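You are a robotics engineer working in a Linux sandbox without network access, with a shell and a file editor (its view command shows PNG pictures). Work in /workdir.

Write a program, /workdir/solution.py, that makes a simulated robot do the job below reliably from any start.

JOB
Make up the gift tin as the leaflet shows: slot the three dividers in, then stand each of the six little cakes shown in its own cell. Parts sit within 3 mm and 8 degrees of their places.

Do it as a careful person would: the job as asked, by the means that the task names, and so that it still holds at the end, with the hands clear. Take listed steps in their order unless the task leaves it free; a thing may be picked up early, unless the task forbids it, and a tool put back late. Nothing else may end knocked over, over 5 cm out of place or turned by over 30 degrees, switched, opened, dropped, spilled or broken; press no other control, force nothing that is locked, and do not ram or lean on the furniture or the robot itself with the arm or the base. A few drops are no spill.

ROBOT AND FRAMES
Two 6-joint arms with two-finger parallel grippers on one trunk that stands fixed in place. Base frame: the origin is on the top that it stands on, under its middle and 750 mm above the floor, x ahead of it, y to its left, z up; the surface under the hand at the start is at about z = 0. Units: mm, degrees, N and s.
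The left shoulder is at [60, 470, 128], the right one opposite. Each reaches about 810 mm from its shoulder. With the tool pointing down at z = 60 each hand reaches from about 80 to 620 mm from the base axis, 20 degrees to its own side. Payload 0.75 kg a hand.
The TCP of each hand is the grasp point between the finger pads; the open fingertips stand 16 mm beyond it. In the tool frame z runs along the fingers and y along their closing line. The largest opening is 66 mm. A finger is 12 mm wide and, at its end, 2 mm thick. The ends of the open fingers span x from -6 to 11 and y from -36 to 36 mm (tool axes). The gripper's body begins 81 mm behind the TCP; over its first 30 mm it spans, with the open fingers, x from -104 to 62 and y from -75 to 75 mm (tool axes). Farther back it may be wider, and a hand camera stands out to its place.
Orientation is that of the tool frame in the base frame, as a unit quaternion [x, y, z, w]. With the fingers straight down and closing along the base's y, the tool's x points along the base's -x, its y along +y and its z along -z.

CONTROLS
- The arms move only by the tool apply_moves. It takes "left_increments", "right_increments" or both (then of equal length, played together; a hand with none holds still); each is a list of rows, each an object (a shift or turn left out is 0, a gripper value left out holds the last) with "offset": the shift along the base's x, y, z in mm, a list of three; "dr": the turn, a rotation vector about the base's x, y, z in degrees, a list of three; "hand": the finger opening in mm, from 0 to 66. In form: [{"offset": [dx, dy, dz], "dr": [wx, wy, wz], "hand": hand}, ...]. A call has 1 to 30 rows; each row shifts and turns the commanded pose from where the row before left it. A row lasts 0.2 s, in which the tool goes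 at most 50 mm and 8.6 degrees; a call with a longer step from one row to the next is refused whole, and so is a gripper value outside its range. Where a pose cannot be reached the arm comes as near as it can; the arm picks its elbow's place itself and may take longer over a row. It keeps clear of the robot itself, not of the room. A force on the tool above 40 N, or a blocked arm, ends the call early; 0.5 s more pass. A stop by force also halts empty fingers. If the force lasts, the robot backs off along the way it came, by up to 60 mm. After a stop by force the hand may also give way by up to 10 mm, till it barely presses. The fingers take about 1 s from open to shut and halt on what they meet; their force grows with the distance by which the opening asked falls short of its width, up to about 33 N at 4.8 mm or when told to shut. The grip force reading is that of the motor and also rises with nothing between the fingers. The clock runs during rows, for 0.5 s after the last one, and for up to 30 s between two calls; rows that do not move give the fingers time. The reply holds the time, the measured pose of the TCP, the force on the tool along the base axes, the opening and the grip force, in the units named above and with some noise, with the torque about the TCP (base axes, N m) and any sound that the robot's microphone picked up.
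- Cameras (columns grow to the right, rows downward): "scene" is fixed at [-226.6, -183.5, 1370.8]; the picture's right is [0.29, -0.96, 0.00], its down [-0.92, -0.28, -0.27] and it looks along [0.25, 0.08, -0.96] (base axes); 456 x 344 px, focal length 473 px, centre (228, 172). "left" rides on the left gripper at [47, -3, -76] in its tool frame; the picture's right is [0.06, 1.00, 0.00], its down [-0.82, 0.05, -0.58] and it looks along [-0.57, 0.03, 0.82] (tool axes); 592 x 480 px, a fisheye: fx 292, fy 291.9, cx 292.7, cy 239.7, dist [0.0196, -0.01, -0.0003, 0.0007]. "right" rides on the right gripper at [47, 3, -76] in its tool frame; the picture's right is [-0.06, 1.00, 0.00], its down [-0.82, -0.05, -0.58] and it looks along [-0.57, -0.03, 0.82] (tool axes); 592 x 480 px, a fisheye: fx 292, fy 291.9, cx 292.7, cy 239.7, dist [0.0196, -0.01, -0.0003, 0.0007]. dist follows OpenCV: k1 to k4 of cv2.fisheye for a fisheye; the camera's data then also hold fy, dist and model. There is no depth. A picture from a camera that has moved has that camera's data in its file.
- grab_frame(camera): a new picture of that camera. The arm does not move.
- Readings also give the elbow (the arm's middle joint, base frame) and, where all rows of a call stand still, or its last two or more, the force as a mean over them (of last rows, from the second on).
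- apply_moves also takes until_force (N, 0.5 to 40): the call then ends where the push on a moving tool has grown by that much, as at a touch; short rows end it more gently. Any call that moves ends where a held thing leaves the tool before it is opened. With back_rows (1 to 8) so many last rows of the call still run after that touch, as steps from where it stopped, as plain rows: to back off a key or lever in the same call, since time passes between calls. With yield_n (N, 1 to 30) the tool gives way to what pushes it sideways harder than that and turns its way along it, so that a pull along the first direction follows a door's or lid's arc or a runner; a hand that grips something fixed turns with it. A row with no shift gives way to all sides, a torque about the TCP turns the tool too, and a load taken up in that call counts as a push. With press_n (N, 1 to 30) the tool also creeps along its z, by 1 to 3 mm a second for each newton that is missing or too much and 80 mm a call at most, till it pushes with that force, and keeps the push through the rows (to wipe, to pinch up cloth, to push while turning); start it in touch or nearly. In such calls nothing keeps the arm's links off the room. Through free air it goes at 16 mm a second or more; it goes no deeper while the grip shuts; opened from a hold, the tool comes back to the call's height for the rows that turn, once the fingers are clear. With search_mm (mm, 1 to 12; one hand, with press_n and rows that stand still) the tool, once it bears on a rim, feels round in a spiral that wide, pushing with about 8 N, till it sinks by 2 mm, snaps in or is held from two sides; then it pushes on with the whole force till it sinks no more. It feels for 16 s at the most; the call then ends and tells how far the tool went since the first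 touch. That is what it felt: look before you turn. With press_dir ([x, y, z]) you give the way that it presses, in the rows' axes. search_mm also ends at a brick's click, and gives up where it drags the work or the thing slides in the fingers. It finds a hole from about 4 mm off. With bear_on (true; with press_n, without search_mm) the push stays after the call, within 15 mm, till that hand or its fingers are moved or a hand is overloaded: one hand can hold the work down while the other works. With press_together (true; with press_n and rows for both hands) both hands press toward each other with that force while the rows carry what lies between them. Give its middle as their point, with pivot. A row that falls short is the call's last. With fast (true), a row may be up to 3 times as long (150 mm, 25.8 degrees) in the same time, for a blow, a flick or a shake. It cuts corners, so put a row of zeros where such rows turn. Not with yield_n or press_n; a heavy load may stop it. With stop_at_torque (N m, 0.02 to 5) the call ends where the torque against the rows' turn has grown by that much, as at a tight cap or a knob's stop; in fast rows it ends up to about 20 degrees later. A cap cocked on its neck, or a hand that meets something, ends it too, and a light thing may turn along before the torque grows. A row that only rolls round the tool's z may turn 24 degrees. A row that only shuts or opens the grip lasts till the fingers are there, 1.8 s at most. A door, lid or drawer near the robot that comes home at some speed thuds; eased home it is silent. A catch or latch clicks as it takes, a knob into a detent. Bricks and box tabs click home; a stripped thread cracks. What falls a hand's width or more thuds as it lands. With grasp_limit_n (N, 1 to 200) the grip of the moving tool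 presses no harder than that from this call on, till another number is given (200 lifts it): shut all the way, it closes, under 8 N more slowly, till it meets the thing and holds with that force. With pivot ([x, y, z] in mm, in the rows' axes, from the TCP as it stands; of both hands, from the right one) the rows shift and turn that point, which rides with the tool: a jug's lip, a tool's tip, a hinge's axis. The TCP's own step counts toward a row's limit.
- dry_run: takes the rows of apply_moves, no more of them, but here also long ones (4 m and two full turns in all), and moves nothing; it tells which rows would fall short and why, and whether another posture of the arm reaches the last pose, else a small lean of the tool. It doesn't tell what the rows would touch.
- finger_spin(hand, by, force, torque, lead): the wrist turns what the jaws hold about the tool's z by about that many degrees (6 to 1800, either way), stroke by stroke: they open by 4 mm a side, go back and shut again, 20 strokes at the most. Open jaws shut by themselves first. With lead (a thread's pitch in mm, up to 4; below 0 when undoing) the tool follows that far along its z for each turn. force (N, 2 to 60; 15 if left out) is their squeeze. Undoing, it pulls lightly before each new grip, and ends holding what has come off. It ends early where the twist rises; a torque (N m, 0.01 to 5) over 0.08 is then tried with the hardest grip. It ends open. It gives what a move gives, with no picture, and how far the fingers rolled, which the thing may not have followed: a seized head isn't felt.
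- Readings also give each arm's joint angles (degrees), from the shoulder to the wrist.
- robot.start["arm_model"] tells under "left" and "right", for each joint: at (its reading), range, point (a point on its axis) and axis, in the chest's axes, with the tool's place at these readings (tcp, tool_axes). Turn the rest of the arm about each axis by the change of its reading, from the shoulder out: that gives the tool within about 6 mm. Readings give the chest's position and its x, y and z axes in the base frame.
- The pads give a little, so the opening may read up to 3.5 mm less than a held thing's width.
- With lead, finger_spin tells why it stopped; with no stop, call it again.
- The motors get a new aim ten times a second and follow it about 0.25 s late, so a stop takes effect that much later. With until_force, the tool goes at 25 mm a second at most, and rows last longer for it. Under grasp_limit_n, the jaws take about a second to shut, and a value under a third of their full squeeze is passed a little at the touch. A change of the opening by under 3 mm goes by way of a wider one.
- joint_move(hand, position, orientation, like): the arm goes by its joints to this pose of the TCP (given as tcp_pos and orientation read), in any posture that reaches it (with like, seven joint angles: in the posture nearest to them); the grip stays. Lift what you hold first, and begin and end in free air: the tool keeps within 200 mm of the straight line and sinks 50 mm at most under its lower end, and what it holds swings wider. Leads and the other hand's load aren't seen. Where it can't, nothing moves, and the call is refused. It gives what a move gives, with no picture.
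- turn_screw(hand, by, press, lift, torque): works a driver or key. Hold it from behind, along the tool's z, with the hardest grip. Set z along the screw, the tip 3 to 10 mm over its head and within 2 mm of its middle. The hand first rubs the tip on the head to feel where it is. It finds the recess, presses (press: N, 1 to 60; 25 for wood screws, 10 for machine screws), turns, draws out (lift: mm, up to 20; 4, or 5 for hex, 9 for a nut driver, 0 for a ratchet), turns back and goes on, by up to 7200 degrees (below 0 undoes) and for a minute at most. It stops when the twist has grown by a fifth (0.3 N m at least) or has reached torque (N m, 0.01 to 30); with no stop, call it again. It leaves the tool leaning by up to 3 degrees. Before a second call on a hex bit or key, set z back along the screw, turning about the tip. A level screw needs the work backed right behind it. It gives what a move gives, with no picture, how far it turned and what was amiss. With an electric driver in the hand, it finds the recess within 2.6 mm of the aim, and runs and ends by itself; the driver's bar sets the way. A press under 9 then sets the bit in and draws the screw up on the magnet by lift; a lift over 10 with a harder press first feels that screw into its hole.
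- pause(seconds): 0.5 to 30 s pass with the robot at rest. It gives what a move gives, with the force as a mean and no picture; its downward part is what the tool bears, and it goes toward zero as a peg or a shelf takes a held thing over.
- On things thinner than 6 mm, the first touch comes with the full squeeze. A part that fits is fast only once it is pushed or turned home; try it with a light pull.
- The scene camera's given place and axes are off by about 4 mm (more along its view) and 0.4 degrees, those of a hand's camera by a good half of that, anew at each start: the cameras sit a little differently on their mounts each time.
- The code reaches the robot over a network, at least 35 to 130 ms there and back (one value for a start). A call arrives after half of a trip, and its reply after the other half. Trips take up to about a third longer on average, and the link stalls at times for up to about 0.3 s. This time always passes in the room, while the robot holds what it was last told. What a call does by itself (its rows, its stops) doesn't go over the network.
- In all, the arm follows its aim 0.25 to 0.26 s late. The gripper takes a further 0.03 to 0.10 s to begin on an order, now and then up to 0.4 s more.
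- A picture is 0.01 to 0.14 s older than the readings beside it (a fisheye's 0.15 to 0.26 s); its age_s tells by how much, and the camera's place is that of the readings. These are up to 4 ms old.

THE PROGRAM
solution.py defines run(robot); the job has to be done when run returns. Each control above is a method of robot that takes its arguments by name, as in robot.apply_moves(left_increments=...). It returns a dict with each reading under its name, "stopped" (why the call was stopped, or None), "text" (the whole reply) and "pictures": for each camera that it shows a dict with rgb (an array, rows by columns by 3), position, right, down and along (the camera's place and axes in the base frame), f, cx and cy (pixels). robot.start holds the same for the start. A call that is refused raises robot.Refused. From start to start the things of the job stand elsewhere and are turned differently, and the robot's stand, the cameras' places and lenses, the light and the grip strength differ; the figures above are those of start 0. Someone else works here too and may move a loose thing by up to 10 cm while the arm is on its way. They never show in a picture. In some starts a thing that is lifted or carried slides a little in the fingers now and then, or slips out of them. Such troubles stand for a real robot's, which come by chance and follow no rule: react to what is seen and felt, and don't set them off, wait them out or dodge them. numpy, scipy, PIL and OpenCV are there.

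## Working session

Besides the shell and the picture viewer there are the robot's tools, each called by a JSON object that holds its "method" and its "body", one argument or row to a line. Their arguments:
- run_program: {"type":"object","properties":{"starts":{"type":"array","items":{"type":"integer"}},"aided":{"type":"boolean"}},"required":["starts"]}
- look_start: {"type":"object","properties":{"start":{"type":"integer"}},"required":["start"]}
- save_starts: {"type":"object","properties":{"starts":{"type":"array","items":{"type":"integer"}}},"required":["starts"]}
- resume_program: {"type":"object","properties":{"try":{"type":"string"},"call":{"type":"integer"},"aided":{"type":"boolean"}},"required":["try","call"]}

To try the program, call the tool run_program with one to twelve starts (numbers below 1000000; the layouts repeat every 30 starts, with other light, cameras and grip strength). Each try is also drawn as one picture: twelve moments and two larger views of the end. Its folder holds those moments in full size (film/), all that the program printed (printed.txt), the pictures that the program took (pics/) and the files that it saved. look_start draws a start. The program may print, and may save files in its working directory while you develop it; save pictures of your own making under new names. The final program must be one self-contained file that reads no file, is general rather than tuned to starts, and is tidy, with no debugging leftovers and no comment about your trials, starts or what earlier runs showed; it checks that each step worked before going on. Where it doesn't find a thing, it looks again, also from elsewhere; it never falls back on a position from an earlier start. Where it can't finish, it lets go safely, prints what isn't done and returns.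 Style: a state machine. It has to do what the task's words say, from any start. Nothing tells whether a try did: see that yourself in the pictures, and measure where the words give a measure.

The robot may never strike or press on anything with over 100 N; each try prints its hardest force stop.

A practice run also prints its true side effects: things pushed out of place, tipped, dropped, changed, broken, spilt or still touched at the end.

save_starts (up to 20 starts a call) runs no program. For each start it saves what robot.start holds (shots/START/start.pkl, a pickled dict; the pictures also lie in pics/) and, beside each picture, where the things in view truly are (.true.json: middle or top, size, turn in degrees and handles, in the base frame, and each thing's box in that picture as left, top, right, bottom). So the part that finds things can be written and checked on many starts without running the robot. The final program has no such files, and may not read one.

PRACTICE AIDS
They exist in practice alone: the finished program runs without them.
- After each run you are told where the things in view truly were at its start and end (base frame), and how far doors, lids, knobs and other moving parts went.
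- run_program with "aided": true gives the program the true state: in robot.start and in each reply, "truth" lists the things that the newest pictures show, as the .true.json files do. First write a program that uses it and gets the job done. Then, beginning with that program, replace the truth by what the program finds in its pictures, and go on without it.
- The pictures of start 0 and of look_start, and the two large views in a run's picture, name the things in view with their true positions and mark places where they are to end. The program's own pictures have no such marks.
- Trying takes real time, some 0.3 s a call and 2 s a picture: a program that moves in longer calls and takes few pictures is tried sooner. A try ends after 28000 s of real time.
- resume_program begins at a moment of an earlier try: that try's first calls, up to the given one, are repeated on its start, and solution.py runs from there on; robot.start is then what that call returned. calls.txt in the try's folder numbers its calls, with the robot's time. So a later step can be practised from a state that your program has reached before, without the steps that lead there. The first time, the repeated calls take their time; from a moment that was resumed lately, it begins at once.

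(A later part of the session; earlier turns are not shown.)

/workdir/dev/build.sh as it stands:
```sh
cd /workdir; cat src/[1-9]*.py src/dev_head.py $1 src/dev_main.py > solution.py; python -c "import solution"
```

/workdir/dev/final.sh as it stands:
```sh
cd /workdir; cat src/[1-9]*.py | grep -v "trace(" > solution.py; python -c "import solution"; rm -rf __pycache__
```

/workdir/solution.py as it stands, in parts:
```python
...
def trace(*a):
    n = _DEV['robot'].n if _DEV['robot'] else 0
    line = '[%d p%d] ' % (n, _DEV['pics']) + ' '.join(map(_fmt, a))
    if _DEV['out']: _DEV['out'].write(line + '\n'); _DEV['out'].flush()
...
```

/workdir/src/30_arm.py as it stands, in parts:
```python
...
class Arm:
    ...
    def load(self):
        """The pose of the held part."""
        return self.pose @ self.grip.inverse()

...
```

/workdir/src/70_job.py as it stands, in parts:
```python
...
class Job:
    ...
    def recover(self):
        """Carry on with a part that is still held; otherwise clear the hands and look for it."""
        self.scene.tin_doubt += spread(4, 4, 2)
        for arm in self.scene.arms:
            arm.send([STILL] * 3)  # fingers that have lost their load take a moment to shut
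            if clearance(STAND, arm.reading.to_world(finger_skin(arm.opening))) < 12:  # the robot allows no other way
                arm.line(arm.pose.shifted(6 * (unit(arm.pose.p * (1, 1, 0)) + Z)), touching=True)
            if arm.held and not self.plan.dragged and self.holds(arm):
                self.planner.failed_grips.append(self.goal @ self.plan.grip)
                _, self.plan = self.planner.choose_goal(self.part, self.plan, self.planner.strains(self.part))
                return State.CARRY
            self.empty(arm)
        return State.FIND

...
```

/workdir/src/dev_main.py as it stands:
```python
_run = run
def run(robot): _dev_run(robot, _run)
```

```bash
cd /workdir && cat dev/slips.py | head -30; cat > dev/drops.py <<'E'
import glob,re,sys,collections
n=collections.Counter();d=collections.Counter()
for run in sorted(glob.glob('/workdir/runs/0*')):
    try: L=open(run+'/trace.txt').read().split('\n')
    except Exception: continue
    if '_Fault' in open(run+'/solution.py').read() or 'FAULT' in '\n'.join(L): continue
    cur=None
    for l in L:
        m=re.search(r'MISFIT (.*?) [\d.]+ <.* t([\d.]+)>',l)
        if m: name,tilt=m[1],float(m[2])
        m=re.search(r'PLAN (\w+) <.*? t([\d.]+)>',l)
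        if m: lean=180-float(m[2])
        m=re.search(r'\[(\d+) p\d+\] GRIP ([\d.]+) ([\d.]+) (\[.*\])',l)
        if m:
            try: cur=(name,'lying' if 60<tilt<130 else 'head' if tilt>=130 else 'up'); n[cur]+=1; g=m.groups()
            except NameError: pass
        if 'TROUBLE' in l and ('left the tool' in l or 'come along' in l or 'not in the fingers' in l) and cur:
            d[cur]+=1; print(run[14:],cur,'tilt %.0f lean %.0f'%(tilt,lean),g,l[:70])
for k in sorted(n): print(k,n[k],d[k])
E
python dev/drops.py
```

```text
import glob,re
for f in sorted(glob.glob('/workdir/runs/*/trace.txt')):
    L=open(f).read().split('\n')
    if any('INJECT' in l for l in L): continue
    st=None
    for i,l in enumerate(L):
        m=re.search(r'STATE (\w+) (\w+ \w+)',l)
        if m: st=m.groups()
        if 'TROUBLE' in l and ('left the tool' in l or 'not in the fingers' in l or 'come along' in l):
            t=next((x for x in L[i:] if 'TRUE '+st[1] in x),'');g=next((x for x in L[i::-1] if '] GRIP' in x),'')
            mf=next((x for x in L[i:] if 'MISFIT '+st[1] in x),'')
            print(f.split('/')[-2],*st,g.split()[0],g.split()[3],l.split()[0],re.findall(r'row \d+|come along|not in',l),t.split(st[1])[-1],mf.split(st[1])[-1])
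012_start1 ('pink fondant', 'up') tilt 0 lean 0 ('189', '27.90', '5.20', '[1.5 0.8 -0.7 0.1 -0.2 -0.1]') [195 p60] TROUBLE the right arm stopped: stopped in row 3 (right hand)
014_start1 ('short divider', 'up') tilt 0 lean 0 ('115', '1.40', '33.10', '[1.4 -0.3 1.8 -0.1 -0.2 0.1]') [156 p47] TROUBLE the right arm stopped: stopped in row 2 (right hand)
014_start1 ('short divider', 'up') tilt 0 lean 0 ('115', '1.40', '33.10', '[1.4 -0.3 1.8 -0.1 -0.2 0.1]') [169 p50] TROUBLE the right arm stopped: stopped in row 2 (right hand)
014_start1 ('short divider', 'up') tilt 0 lean 0 ('115', '1.40', '33.10', '[1.4 -0.3 1.8 -0.1 -0.2 0.1]') [183 p53] TROUBLE the right arm stopped: stopped in row 2 (right hand)
014_start1 ('short divider', 'up') tilt 0 lean 0 ('115', '1.40', '33.10', '[1.4 -0.3 1.8 -0.1 -0.2 0.1]') [197 p56] TROUBLE the right arm stopped: stopped in row 2 (right hand)
014_start1 ('short divider', 'up') tilt 0 lean 0 ('115', '1.40', '33.10', '[1.4 -0.3 1.8 -0.1 -0.2 0.1]') [211 p59] TROUBLE the right arm stopped: stopped in row 2 (right hand)
014_start12 ('short divider', 'up') tilt 0 lean 0 ('151', '1.30', '32.80', '[1.3 -0.5 1.6 0.1 -0.1 0.2]') [196 p58] TROUBLE the right arm stopped: stopped in row 2 (right hand)
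014_start12 ('green macaron', 'up') tilt 0 lean 0 ('278', '32.80', '4.30', '[0.4 0.4 3.7 0.2 -0.1 -0.1]') [306 p82] TROUBLE the right arm stopped: stopped in row 2 (right hand)
014_start12 ('coconut ball', 'lying') tilt 76 lean 15 ('502', '29.90', '30.90', '[-0.8 0.1 -0.3 -0.1 0.1 0.1]') [503 p125] TROUBLE the right arm stopped: stopped in row 1 (right hand
014_start13 ('pink fondant', 'up') tilt 0 lean 0 ('159', '30.30', '2.30', '[-0.3 0.1 0.2 -0.0 -0.0 0.4]') [160 p49] TROUBLE the right arm stopped: stopped in row 1 (right hand)
014_start13 ('pink fondant', 'up') tilt 0 lean 0 ('159', '30.30', '2.30', '[-0.3 0.1 0.2 -0.0 -0.0 0.4]') [163 p51] TROUBLE the pink fondant did not come along
014_start13 ('pink fondant', 'up') tilt 0 lean 0 ('176', '30.30', '2.50', '[0.7 0.3 1.5 0.2 -0.1 -0.3]') [177 p55] TROUBLE the right arm stopped: stopped in row 1 (right hand)
014_start13 ('pink fondant', 'up') tilt 0 lean 0 ('205', '30.00', '2.80', '[0.3 -0.3 1.7 -0.3 -0.1 0.2]') [206 p61] TROUBLE the left arm stopped: stopped in row 1 (left hand): 
014_start2 ('pink fondant', 'up') tilt 0 lean 0 ('155', '29.60', '3.10', '[0.5 -0.3 0.5 -0.1 -0.1 0.1]') [156 p47] TROUBLE the left arm stopped: stopped in row 1 (left hand): 
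014_start2 ('pink fondant', 'up') tilt 0 lean 0 ('155', '29.60', '3.10', '[0.5 -0.3 0.5 -0.1 -0.1 0.1]') [159 p49] TROUBLE the pink fondant did not come along
014_start2 ('pink fondant', 'up') tilt 0 lean 0 ('179', '30.00', '0.00', '[-0.9 1.2 -1.1 0.0 0.1 -0.1]') [181 p54] TROUBLE the pink fondant did not come along
014_start2 ('pink fondant', 'up') tilt 0 lean 0 ('200', '28.50', '2.30', '[-0.2 -1.2 2.1 -0.7 -0.2 0.2]') [202 p59] TROUBLE the pink fondant did not come along
014_start2 ('pink fondant', 'up') tilt 0 lean 0 ('222', '30.00', '1.10', '[0.1 -2.4 0.2 -0.7 -0.0 0.0]') [224 p64] TROUBLE the pink fondant did not come along
014_start2 ('pink fondant', 'up') tilt 0 lean 0 ('244', '33.10', '1.20', '[0.9 -2.3 3.1 -0.4 -0.3 0.2]') [246 p69] TROUBLE the pink fondant did not come along
014_start2 ('pink fondant', 'up') tilt 0 lean 0 ('244', '33.10', '1.20', '[0.9 -2.3 3.1 -0.4 -0.3 0.2]') [248 p70] TROUBLE the pink fondant did not come along
016_start2 ('pink fondant', 'up') tilt 0 lean 0 ('285', '23.20', '11.60', '[0.6 1.2 1.1 0.1 -0.2 -0.1]') [286 p78] TROUBLE the right arm stopped: stopped in row 8 (right hand)
016_start7 ('pink fondant', 'up') tilt 0 lean 0 ('163', '29.10', '3.30', '[0.8 1.3 0.2 0.4 -0.2 -0.1]') [164 p49] TROUBLE the right arm stopped: stopped in row 3 (right hand)
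016_start7 ('coconut ball', 'up') tilt 0 lean 0 ('474', '33.00', '4.80', '[-0.5 0.3 0.3 0.0 -0.2 0.2]') [475 p123] TROUBLE the right arm stopped: stopped in row 7 (right hand
024_start14 ('pink fondant', 'lying') tilt 95 lean 25 ('154', '33.20', '1.30', '[0.3 0.8 0.0 0.1 -0.0 0.1]') [156 p49] TROUBLE the right arm stopped: stopped in row 27 (right hand
024_start14 ('pink fondant', 'lying') tilt 95 lean 25 ('154', '33.20', '1.30', '[0.3 0.8 0.0 0.1 -0.0 0.1]') [158 p50] TROUBLE the pink fondant did not come along
024_start2 ('chocolate truffle', 'up') tilt 0 lean 0 ('210', '30.40', '4.00', '[-1.2 -0.8 -1.0 -0.2 0.3 0.0]') [211 p58] TROUBLE the right arm stopped: stopped in row 9 (right hand)
027_start6 ('pink fondant', 'up') tilt 0 lean 15 ('152', '29.00', '2.50', '[1.0 -0.6 0.2 -0.1 -0.2 -0.1]') [154 p47] TROUBLE the right arm stopped: stopped in row 13 (right hand
028_start1 ('coconut ball', 'up') tilt 0 lean 0 ('380', '32.60', '4.20', '[0.3 0.1 -0.7 -0.2 -0.0 -0.1]') [382 p99] TROUBLE the right arm stopped: stopped in row 10 (right hand
028_start1 ('coconut ball', 'up') tilt 0 lean 0 ('380', '32.60', '4.20', '[0.3 0.1 -0.7 -0.2 -0.0 -0.1]') [384 p100] TROUBLE the coconut ball did not come along
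028_start1 ('coconut ball', 'lying') tilt 112 lean 35 ('423', '33.00', '4.10', '[0.7 -0.5 -0.3 0.0 -0.2 0.1]') [460 p120] TROUBLE the right arm stopped: stopped in row 6 (right hand
028_start12 ('raspberry dome', 'up') tilt 0 lean 0 ('394', '31.70', '4.10', '[0.4 1.5 -0.7 0.2 -0.1 -0.1]') [396 p108] TROUBLE the right arm stopped: stopped in row 20 (right han
028_start12 ('raspberry dome', 'up') tilt 0 lean 0 ('394', '31.70', '4.10', '[0.4 1.5 -0.7 0.2 -0.1 -0.1]') [398 p109] TROUBLE the raspberry dome did not come along
028_start7 ('raspberry dome', 'up') tilt 0 lean 0 ('322', '31.60', '3.40', '[-0.8 0.4 0.1 0.0 0.0 0.0]') [323 p85] TROUBLE the right arm stopped: stopped in row 9 (right hand)
028_start8 ('lemon fondant', 'up') tilt 0 lean 0 ('352', '29.00', '2.80', '[-1.2 -0.8 -2.0 -0.3 0.3 -0.1]') [353 p101] TROUBLE the right arm stopped: stopped in row 3 (right hand
031_start16 ('raspberry dome', 'up') tilt 0 lean 0 ('304', '31.60', '3.70', '[-0.3 -1.3 -0.1 -0.2 0.1 0.1]') [311 p89] TROUBLE the right arm stopped: stopped in row 5 (right hand)
032_start22 ('chocolate truffle', 'up') tilt 0 lean 0 ('283', '37.80', '3.00', '[-0.8 -0.6 -2.0 -0.1 0.1 -0.2]') [287 p85] TROUBLE the chocolate truffle is not in the fingers
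032_start22 ('lemon fondant', 'up') tilt 0 lean 0 ('451', '32.20', '2.50', '[-1.1 -0.7 -1.3 0.0 0.1 -0.2]') [452 p135] TROUBLE the right arm stopped: stopped in row 5 (right hand
032_start22 ('lemon fondant', 'up') tilt 0 lean 0 ('478', '32.50', '2.00', '[-0.3 -0.3 0.9 0.1 0.1 -0.0]') [480 p141] TROUBLE the lemon fondant did not come along
032_start22 ('lemon fondant', 'up') tilt 0 lean 30 ('554', '30.40', '1.50', '[-3.1 -0.2 -0.8 0.1 0.3 -0.2]') [558 p164] TROUBLE the lemon fondant is not in the fingers
032_start22 ('lemon fondant', 'up') tilt 0 lean 0 ('603', '31.50', '3.30', '[0.4 -0.5 -0.5 -0.1 -0.0 -0.0]') [607 p178] TROUBLE the lemon fondant is not in the fingers
032_start22 ('lemon fondant', 'up') tilt 0 lean 0 ('603', '31.50', '3.30', '[0.4 -0.5 -0.5 -0.1 -0.0 -0.0]') [609 p179] TROUBLE the lemon fondant did not come along
032_start24 ('chocolate truffle', 'lying') tilt 114 lean 0 ('317', '37.60', '3.10', '[0.5 0.7 0.4 0.2 -0.1 -0.0]') [319 p82] TROUBLE the chocolate truffle did not come along
032_start25 ('coconut ball', 'up') tilt 0 lean 0 ('577', '32.60', '5.80', '[-0.3 -0.9 0.1 -0.0 -0.0 0.0]') [592 p153] TROUBLE the coconut ball is not in the fingers
032_start25 ('coconut ball', 'up') tilt 0 lean 0 ('654', '32.60', '5.50', '[0.1 0.6 -0.1 0.2 -0.2 -0.1]') [656 p166] TROUBLE the right arm stopped: stopped in row 6 (right hand
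033_start1 ('chocolate truffle', 'up') tilt 0 lean 0 ('199', '33.00', '3.90', '[-0.5 0.8 0.1 0.2 0.0 0.0]') [201 p59] TROUBLE right arm: stopped in row 9 (right hand): the held t
033_start25 ('pink fondant', 'up') tilt 0 lean 0 ('154', '29.80', '6.30', '[-0.3 -0.7 0.0 -0.1 0.1 -0.2]') [162 p48] TROUBLE right arm: stopped in row 5 (right hand): the held t
033_start27 ('coconut ball', 'up') tilt 0 lean 0 ('371', '32.80', '4.10', '[-0.7 0.2 0.6 -0.0 0.2 -0.2]') [373 p94] TROUBLE right arm: stopped in row 8 (right hand): the held t
035_start1 ('chocolate truffle', 'up') tilt 0 lean 0 ('208', '33.00', '4.30', '[-1.8 -0.9 0.3 0.0 0.2 -0.3]') [212 p60] TROUBLE right arm: stopped in row 4 (right hand): the held t
035_start1 ('chocolate truffle', 'up') tilt 0 lean 0 ('229', '17.30', '2.90', '[-0.2 -1.0 -3.7 -0.3 -0.0 0.0]') [230 p64] TROUBLE right arm: stopped in row 4 (right hand): the held t
035_start1 ('raspberry dome', 'up') tilt 0 lean 0 ('420', '31.30', '3.20', '[-0.5 1.1 -0.1 0.2 0.0 -0.1]') [422 p103] TROUBLE left arm: stopped in row 2 (left hand): the held th
037_start14 ('pink fondant', 'lying') tilt 96 lean 55 ('160', '29.80', '3.00', '[1.0 0.4 0.7 0.3 0.2 -0.3]') [162 p51] TROUBLE right arm: stopped in row 7 (right hand): the held t
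038_start12 ('green macaron', 'lying') tilt 94 lean 25 ('457', '10.40', '4.40', '[-0.8 -0.2 -0.9 -0.2 0.0 -0.0]') [459 p115] TROUBLE the green macaron did not come along
038_start2 ('chocolate truffle', 'lying') tilt 115 lean 0 ('433', '32.70', '4.70', '[0.4 -0.4 0.0 -0.2 0.2 0.1]') [434 p105] TROUBLE right arm: stopped in row 9 (right hand): the held 
038_start5 ('pink fondant', 'lying') tilt 93 lean 0 ('199', '19.20', '3.00', '[-0.8 0.5 -0.4 -0.0 0.2 0.2]') [200 p56] TROUBLE left arm: stopped in row 6 (left hand): the held thi
039_start12 ('lemon fondant', 'up') tilt 0 lean 0 ('433', '29.10', '2.80', '[0.6 0.3 0.3 0.1 -0.2 0.1]') [447 p110] TROUBLE the lemon fondant is not in the fingers
039_start2 ('pink fondant', 'up') tilt 0 lean 0 ('168', '29.30', '2.60', '[-0.6 -1.4 -2.7 -0.2 0.0 -0.1]') [170 p49] TROUBLE left arm: stopped in row 12 (left hand): the held th
039_start2 ('pink fondant', 'up') tilt 86 lean 0 ('217', '29.30', '3.40', '[-0.2 0.5 -0.0 0.0 0.1 -0.3]') [241 p63] TROUBLE left arm: stopped in row 2 (left hand): the held thi
040_start6 ('chocolate truffle', 'lying') tilt 113 lean 0 ('244', '25.50', '3.00', '[-0.4 0.8 -0.8 0.4 0.0 -0.1]') [245 p63] TROUBLE left arm: stopped in row 5 (left hand): the held thi
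040_start6 ('green macaron', 'lying') tilt 78 lean 0 ('372', '31.10', '2.80', '[0.6 -0.7 -0.3 -0.1 -0.1 0.1]') [374 p87] TROUBLE right arm: stopped in row 5 (right hand): the held t
043_start9 ('chocolate truffle', 'up') tilt 0 lean 0 ('196', '32.80', '4.40', '[0.2 -0.4 -0.3 -0.1 -0.1 -0.0]') [197 p56] TROUBLE right arm: stopped in row 8 (right hand): the held t
051_start180 ('raspberry dome', 'up') tilt 0 lean 0 ('305', '32.00', '2.80', '[-0.5 0.5 0.4 -0.2 0.0 0.0]') [307 p84] TROUBLE right arm: stopped in row 5 (right hand): the held t
051_start311 ('green macaron', 'lying') tilt 94 lean 35 ('287', '32.90', '3.60', '[-0.2 0.2 -0.2 -0.1 0.2 0.2]') [288 p84] TROUBLE right arm: stopped in row 8 (right hand): the held t
051_start311 ('green macaron', 'lying') tilt 81 lean 25 ('325', '32.90', '2.10', '[-0.8 -0.8 0.6 -0.2 -0.1 -0.0]') [326 p91] TROUBLE right arm: stopped in row 9 (right hand): the held t
051_start311 ('green macaron', 'lying') tilt 85 lean 25 ('360', '32.90', '4.10', '[-0.3 0.2 0.6 0.1 0.1 0.1]') [361 p98] TROUBLE right arm: stopped in row 10 (right hand): the held 
051_start315 ('pink fondant', 'up') tilt 0 lean 0 ('209', '29.30', '3.00', '[0.5 -0.9 -0.2 -0.1 0.0 0.1]') [210 p62] TROUBLE left arm: stopped in row 10 (left hand): the held th
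('chocolate truffle', 'head') 3 0
('chocolate truffle', 'lying') 24 3
('chocolate truffle', 'up') 109 6
('coconut ball', 'head') 2 0
('coconut ball', 'lying') 30 2
('coconut ball', 'up') 93 6
('green macaron', 'head') 5 0
('green macaron', 'lying') 16 5
('green macaron', 'up') 105 1
('lemon fondant', 'lying') 11 0
('lemon fondant', 'up') 101 7
('long divider', 'up') 116 0
('pink fondant', 'lying') 38 4
('pink fondant', 'up') 158 19
('raspberry dome', 'lying') 15 0
('raspberry dome', 'up') 123 6
('short divider', 'up') 259 6
```

```bash
cd /workdir && python - <<'E'
import pickle
for run,ks in (('051_start311',(288,326,361,400)),('051_start315',(210,)),('051_start180',(307,)),('043_start9',(197,))):
    calls,_=pickle.load(open(f'runs/{run}/calls.pkl','rb'))
    for k in ks:
        for j in (k-1,k,k+1):
            n,a,r=calls[j]
            side=[s for s in('left','right') if s+'_increments' in a]
            if not side: continue
            s=side[0]
            print(run,j,len(a[s+'_increments']),r['time_s'],r[s+'_tcp_pos'],r[s+'_gripper_width'],r[s+'_grip_force'],[l for l in r['text'].split('\n') if 'sound' in l or 'heard' in l])
        print()
E
```

```text
051_start311 287 2 637.3 [131.4, -283.4, 30.0] 32.9 3.6 []
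051_start311 288 10 639.5 [130.7, -283.2, 76.8] 14.7 0.1 []
051_start311 289 3 640.7 [282.2, 443.3, 180.9] 66.0 0.0 []

051_start311 325 2 751.0 [85.1, -159.2, 26.1] 32.9 2.1 []
051_start311 326 10 753.4 [85.0, -157.6, 74.1] 16.3 0.1 []
051_start311 327 3 754.5 [282.2, 443.3, 180.9] 66.0 0.0 []

051_start311 360 2 865.4 [85.3, -159.2, 28.9] 32.9 4.1 []
051_start311 361 10 867.9 [85.4, -159.8, 80.0] 18.2 0.0 []
051_start311 362 3 869.1 [282.2, 443.3, 180.9] 66.0 0.1 []

051_start311 399 2 973.9 [102.9, -199.1, 26.6] 32.9 4.0 []
051_start311 400 10 976.5 [102.6, -200.0, 75.9] 32.7 3.9 []
051_start311 401 23 982.0 [132.9, -149.0, 87.2] 32.7 4.0 []

051_start315 209 2 460.4 [182.0, -80.6, 23.1] 29.3 3.0 []
051_start315 210 10 462.9 [181.9, -81.7, 74.4] 14.8 0.1 []
051_start315 211 3 464.2 [182.2, -83.0, 74.5] 0.0 0.1 []

051_start180 306 9 704.4 [192.6, -182.8, 77.3] 32.0 2.1 []
051_start180 307 10 706.5 [176.1, -108.5, 88.1] 22.8 0.0 []
051_start180 308 3 707.7 [283.0, 436.4, 176.9] 65.5 0.0 []

043_start9 196 2 476.6 [46.9, -94.2, 28.1] 32.8 4.4 []
043_start9 197 10 478.7 [48.1, -91.1, 70.9] 14.9 0.0 []
043_start9 198 3 479.9 [294.2, 443.6, 179.6] 65.9 0.0 []
```

```bash
cd /workdir && sed -n 145,215p runs/050_start314/calls.txt | tr '\n' ';' ; echo; ls runs/050_start314/pics | grep png | sed -n 44,66p | tr '\n' ' '; echo; grep -n "pink" -A12 runs/051_start314/trace.txt | grep "PLAN\|GRIP \|TROUBLE\|MISFIT\|TEXT\|choose" | cut -c1-200; grep -n "pink" -A12 runs/051_start164/trace.txt | grep "PLAN\|GRIP \|TROUBLE\|MISFIT\|TEXT\|choose" | cut -c1-200
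```

```text
145 360.0 s apply_moves;146 361.6 s apply_moves;147 362.9 s apply_moves;148 363.0 s grab_frame;149 365.5 s apply_moves;150 367.8 s apply_moves;151 368.6 s apply_moves;152 369.8 s apply_moves;153 370.9 s apply_moves;154 372.4 s apply_moves;155 374.8 s apply_moves;156 376.0 s apply_moves;157 377.2 s apply_moves;158 379.5 s apply_moves;159 380.6 s apply_moves;160 381.8 s apply_moves;161 384.2 s apply_moves;162 385.4 s apply_moves;163 386.7 s apply_moves;164 390.7 s apply_moves;165 397.7 s apply_moves;166 401.1 s apply_moves;167 401.1 s grab_frame;168 402.6 s apply_moves;169 403.9 s apply_moves;170 405.3 s apply_moves;171 407.1 s apply_moves;172 409.2 s apply_moves;173 410.3 s apply_moves;174 412.9 s apply_moves;175 414.1 s apply_moves;176 417.3 s apply_moves;177 417.3 s grab_frame;178 423.4 s apply_moves;179 423.5 s grab_frame;180 434.5 s apply_moves;181 437.6 s apply_moves;182 439.2 s apply_moves;183 440.6 s apply_moves;184 440.6 s grab_frame;185 443.2 s apply_moves;186 445.2 s apply_moves;187 447.6 s apply_moves;188 454.1 s apply_moves;189 454.2 s grab_frame;190 455.9 s apply_moves;191 457.6 s apply_moves;192 459.4 s apply_moves;193 460.6 s apply_moves;194 463.3 s apply_moves;195 464.5 s apply_moves;196 468.4 s apply_moves;197 468.4 s grab_frame;198 474.4 s apply_moves;199 474.4 s grab_frame;200 482.3 s apply_moves;201 485.7 s apply_moves;202 487.2 s apply_moves;203 488.6 s apply_moves;204 488.7 s grab_frame;205 491.4 s apply_moves;206 492.8 s apply_moves;207 495.2 s apply_moves;208 497.6 s apply_moves;209 503.0 s apply_moves;210 503.1 s grab_frame;211 504.8 s apply_moves;212 506.1 s apply_moves;213 507.5 s apply_moves;214 509.2 s apply_moves;215 510.6 s apply_moves;
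155_left.png 156_right.png 164_left.png 166_left.png 169_left.png 172_left.png 180_right.png 201_right.png 212_right.png 214_right.png 220_right.png 225_right.png 234_right.png 236_right.png 242_right.png 248_right.png 255_right.png 259_right.png 264_right.png 266_right.png 268_right.png 273_right.png 284_right.png 
389:[154 p52] MISFIT pink fondant 235.46 <-194.3 -132.5 -11.0 y3.9 t90.1>
390:[154 p52] STATE CHOOSE_GRIP pink fondant
391:[154 p52]  choose pink fondant inf
392:[154 p52]  choose pink fondant 17.52
393-[154 p52] PLAN right <23.1 -63.5 26.2 y-100.9 t125.0> 48 <126.8 -200.8 36.8 y166.3 t150.0> <129.8 -201.5 25.3 y166.6 t83.8>
397-[163 p53] GRIP 30.20 2.60 [1.5 -1.2 -2.8 -0.5 -0.1 -0.5]
443:[179 p56] MISFIT pink fondant 291.28 <-93.8 -275.7 -4.0 y-95.9 t98.8>
444:[179 p56] STATE CHOOSE_GRIP pink fondant
445:[179 p56]  choose pink fondant 9.43
446-[179 p56] PLAN right <126.3 -192.3 32.2 y-95.7 t145.0> 48 <296.9 -205.3 31.6 y-30.0 t125.0> <289.8 -201.2 25.9 y150.0 t8.8>
450-[187 p57] GRIP 30.00 1.90 [0.0 0.8 0.3 0.2 -0.1 0.1]
495:[202 p60] MISFIT pink fondant 292.95 <76.5 -282.8 -3.5 y60.4 t0.0>
496:[202 p60] STATE CHOOSE_GRIP pink fondant
497:[202 p60]  choose pink fondant 5.71
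498-[202 p60] PLAN right <296.9 -200.7 32.5 y-119.4 t180.0> 48 <214.9 79.1 36.0 y0.2 t180.0> <218.0 79.1 28.0 y-179.8 t0.0>
504-[211 p61] GRIP 29.50 2.60 [0.7 0.1 0.7 0.2 -0.2 -0.2]
533:[234 p65] MISFIT pink fondant 0.62 <0.4 0.5 0.1 y0.7 t0.0>
366:[145 p48] MISFIT pink fondant 234.03 <-195.2 -128.5 -11.7 y0.8 t95.1>
367:[145 p48] STATE CHOOSE_GRIP pink fondant
368:[145 p48]  choose pink fondant inf
369:[145 p48]  choose pink fondant 18.22
370-[145 p48] PLAN right <27.2 -76.1 25.5 y-103.6 t125.0> 48 <130.9 -215.0 36.5 y164.3 t150.0> <133.9 -215.8 25.0 y176.3 t88.4>
374-[155 p49] GRIP 27.50 9.30 [-0.4 -1.1 -1.9 -0.4 0.0 0.1]
424:[171 p52] MISFIT pink fondant 290.12 <-95.3 -274.0 -3.9 y-104.6 t98.3>
425:[171 p52] STATE CHOOSE_GRIP pink fondant
426:[171 p52]  choose pink fondant 9.42
427-[171 p52] PLAN right <132.1 -207.8 32.2 y-103.9 t145.0> 48 <25.6 -116.0 23.4 y180.0 t125.0> <33.7 -116.0 17.8 y-0.0 t8.3>
431-[178 p53] GRIP 29.60 8.90 [0.5 -0.1 0.2 0.0 0.1 0.0]
479:[191 p56] MISFIT pink fondant 260.77 <-193.2 -174.7 -12.7 y-94.2 t0.0>
480:[191 p56] STATE CHOOSE_GRIP pink fondant
481:[191 p56]  choose pink fondant 8.55
482-[191 p56] PLAN right <30.4 -115.2 23.7 y-93.6 t165.0> 48 <221.9 61.4 36.4 y-179.4 t165.0> <221.9 61.4 28.0 y-179.4 t0.0>
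488-[199 p57] GRIP 29.20 8.20 [0.6 -0.4 -0.3 -0.0 -0.0 -0.5]
532:[219 p62] MISFIT pink fondant 2.21 <0.3 -2.2 -0.1 y-1.1 t0.0>
533:[219 p62] STATE CHOOSE_GRIP pink fondant
534:[219 p62]  choose pink fondant 10.96
535-[219 p62] PLAN left <224.2 55.3 35.9 y89.1 t180.0> 35 <223.9 57.5 36.0 y90.3 t180.0> <223.9 60.6 28.0 y0.3 t0.0>
541-[226 p63] GRIP 28.20 2.70 [0.1 0.5 -0.8 0.0 0.0 0.1]
597:[243 p68] MISFIT pink fondant 1.19 <-0.4 1.1 0.1 y-0.2 t0.0>
881-[354 p95] MISFIT lemon fondant 1.61 <1.3 0.9 -0.1 y0.4 t0.0>
```

```bash
cd /workdir && cat > solution.py <<'E'
def run(robot):
    print("\n".join(l for l in robot.start["text"].split("\n") if not l.startswith(("left_", "chest"))))
E
```

```text
(no output)
```

{"method": "resume_program", "body": {
  "try": "050_start314",
  "call": 151
}}

```text
start 314: the program ran to its end; ended at 369 s after 0 calls; force stops 0; side effects: petit pink is still touched; picture: runs/052_start314/film.png
truly, at the start (base frame, mm): long divider middle [190.0, 170.0, 21.0], turned -180.0 degrees; short divider middle [190.0, 220.0, 21.0], turned -180.0 degrees; short divider middle [190.0, 270.0, 21.0], turned -180.0 degrees; pink fondant cake middle [25.0, -68.0, 16.0], turned -131.0 degrees; chocolate truffle middle [65.0, -195.0, 25.0], turned 177.0 degrees; green macaron middle [286.0, -32.0, 23.0], turned -105.0 degrees; lemon fondant cake middle [262.0, -272.0, 24.0], turned 90.0 degrees; raspberry dome middle [199.0, -188.0, 24.0], turned 128.0 degrees; coconut ball middle [190.0, -272.0, 25.0], turned 99.0 degrees; gift tin middle [190.0, 5.0, 22.0], turned -90.0 degrees; gift tin leaflet middle [467.0, 67.0, 133.0], turned -91.0 degrees; blue pastry board middle [190.0, 5.0, 9.0], turned -90.0 degrees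; apricot dome middle [262.0, -140.0, 24.0], turned 72.0 degrees; purple macaron middle [118.0, -140.0, 23.0], turned 90.0 degrees
truly, at the end (base frame, mm): long divider middle [190.0, 7.0, 25.0], turned 90.0 degrees; short divider middle [190.0, -22.0, 25.0], turned -180.0 degrees; short divider middle [189.0, 37.0, 25.0], turned -180.0 degrees; pink fondant cake middle [23.0, -68.0, 16.0], turned -143.0 degrees; chocolate truffle middle [65.0, -195.0, 25.0], turned 177.0 degrees; green macaron middle [286.0, -32.0, 23.0], turned -105.0 degrees; lemon fondant cake middle [262.0, -272.0, 24.0], turned 90.0 degrees; raspberry dome middle [199.0, -188.0, 24.0], turned 128.0 degrees; coconut ball middle [190.0, -272.0, 25.0], turned 99.0 degrees; purple macaron middle [118.0, -140.0, 23.0], turned 90.0 degrees; gift tin middle [190.0, 7.0, 22.0], turned -90.0 degrees; blue pastry board middle [190.0, 5.0, 9.0], turned -90.0 degrees; apricot dome middle [262.0, -140.0, 24.0], turned 72.0 degrees; gift tin leaflet middle [467.0, 67.0, 133.0], turned -91.0 degrees
time_s: 368.6
right_tcp_pos: [19.9, -66.9, 27.9]
right_orientation: [0.617, 0.771, 0.082, -0.133]
right_force: [-1.3, -1.0, -0.5]
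right_moment: [0.09, -0.03, -0.07]
right_gripper_width: 31.4
right_grip_force: 2.5
right_joint angles: [93.2, 11.1, 0.0, 119.0, 9.2, 33.0, 163.6]
right_elbow: [53.1, -354.2, 410.9]
right hand out of reach, approached as far as the arm can: row 1 (row 1: the arm would meet the robot's body; short by 14.0 mm and 1.0 degrees)
right joints allow a turn about the tool's z of: [0.0, -10.0]
```

{"method": "resume_program", "body": {
  "try": "050_start314",
  "call": 158
}}

```text
start 314: the program ran to its end; ended at 380 s after 0 calls; force stops 0; side effects: petit pink is still touched; picture: runs/053_start314/film.png
truly, at the start (base frame, mm): long divider middle [190.0, 170.0, 21.0], turned -180.0 degrees; short divider middle [190.0, 220.0, 21.0], turned -180.0 degrees; short divider middle [190.0, 270.0, 21.0], turned -180.0 degrees; pink fondant cake middle [25.0, -68.0, 16.0], turned -131.0 degrees; chocolate truffle middle [65.0, -195.0, 25.0], turned 177.0 degrees; green macaron middle [286.0, -32.0, 23.0], turned -105.0 degrees; lemon fondant cake middle [262.0, -272.0, 24.0], turned 90.0 degrees; raspberry dome middle [199.0, -188.0, 24.0], turned 128.0 degrees; coconut ball middle [190.0, -272.0, 25.0], turned 99.0 degrees; gift tin middle [190.0, 5.0, 22.0], turned -90.0 degrees; gift tin leaflet middle [467.0, 67.0, 133.0], turned -91.0 degrees; blue pastry board middle [190.0, 5.0, 9.0], turned -90.0 degrees; apricot dome middle [262.0, -140.0, 24.0], turned 72.0 degrees; purple macaron middle [118.0, -140.0, 23.0], turned 90.0 degrees
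truly, at the end (base frame, mm): long divider middle [190.0, 7.0, 25.0], turned 90.0 degrees; short divider middle [190.0, -22.0, 25.0], turned -180.0 degrees; short divider middle [189.0, 37.0, 25.0], turned -180.0 degrees; pink fondant cake middle [26.0, -72.0, 28.0], turned -143.0 degrees; chocolate truffle middle [65.0, -195.0, 25.0], turned 177.0 degrees; green macaron middle [286.0, -32.0, 23.0], turned -105.0 degrees; raspberry dome middle [199.0, -188.0, 24.0], turned 128.0 degrees; coconut ball middle [190.0, -272.0, 25.0], turned 99.0 degrees; gift tin middle [190.0, 7.0, 22.0], turned -90.0 degrees; blue pastry board middle [190.0, 5.0, 9.0], turned -90.0 degrees; gift tin leaflet middle [467.0, 67.0, 133.0], turned -91.0 degrees
time_s: 379.5
right_tcp_pos: [22.4, -71.0, 39.6]
right_orientation: [0.616, 0.772, 0.081, -0.133]
right_force: [-1.8, 1.9, -4.5]
right_moment: [-0.03, -0.04, -0.05]
right_gripper_width: 31.4
right_grip_force: 2.5
right_joint angles: [92.7, 9.0, 0.0, 119.2, 9.3, 35.0, 163.0]
right_elbow: [55.1, -365.2, 414.9]
right hand out of reach, approached as far as the arm can: row 1 (row 1: the arm would meet the robot's body; short by 15.0 mm and 1.0 degrees)
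right joints allow a turn about the tool's z of: [0.0, -10.0]
```

```bash
cd /workdir && sh dev/final.sh
```

```text
(no output)
```

```bash
cd /workdir && sed -i 's/arm.line(arm.pose.shifted(6 \* (unit(arm.pose.p \* (1, 1, 0)) + Z)), touching=True)/arm.line(arm.pose.shifted(11 * (unit(arm.pose.p * (1, 1, 0)) + Z)), touching=True)/' src/70_job.py && grep -n "11 \* (unit" src/70_job.py && sh dev/build.sh
```

```text
367:                arm.line(arm.pose.shifted(11 * (unit(arm.pose.p * (1, 1, 0)) + Z)), touching=True)
```

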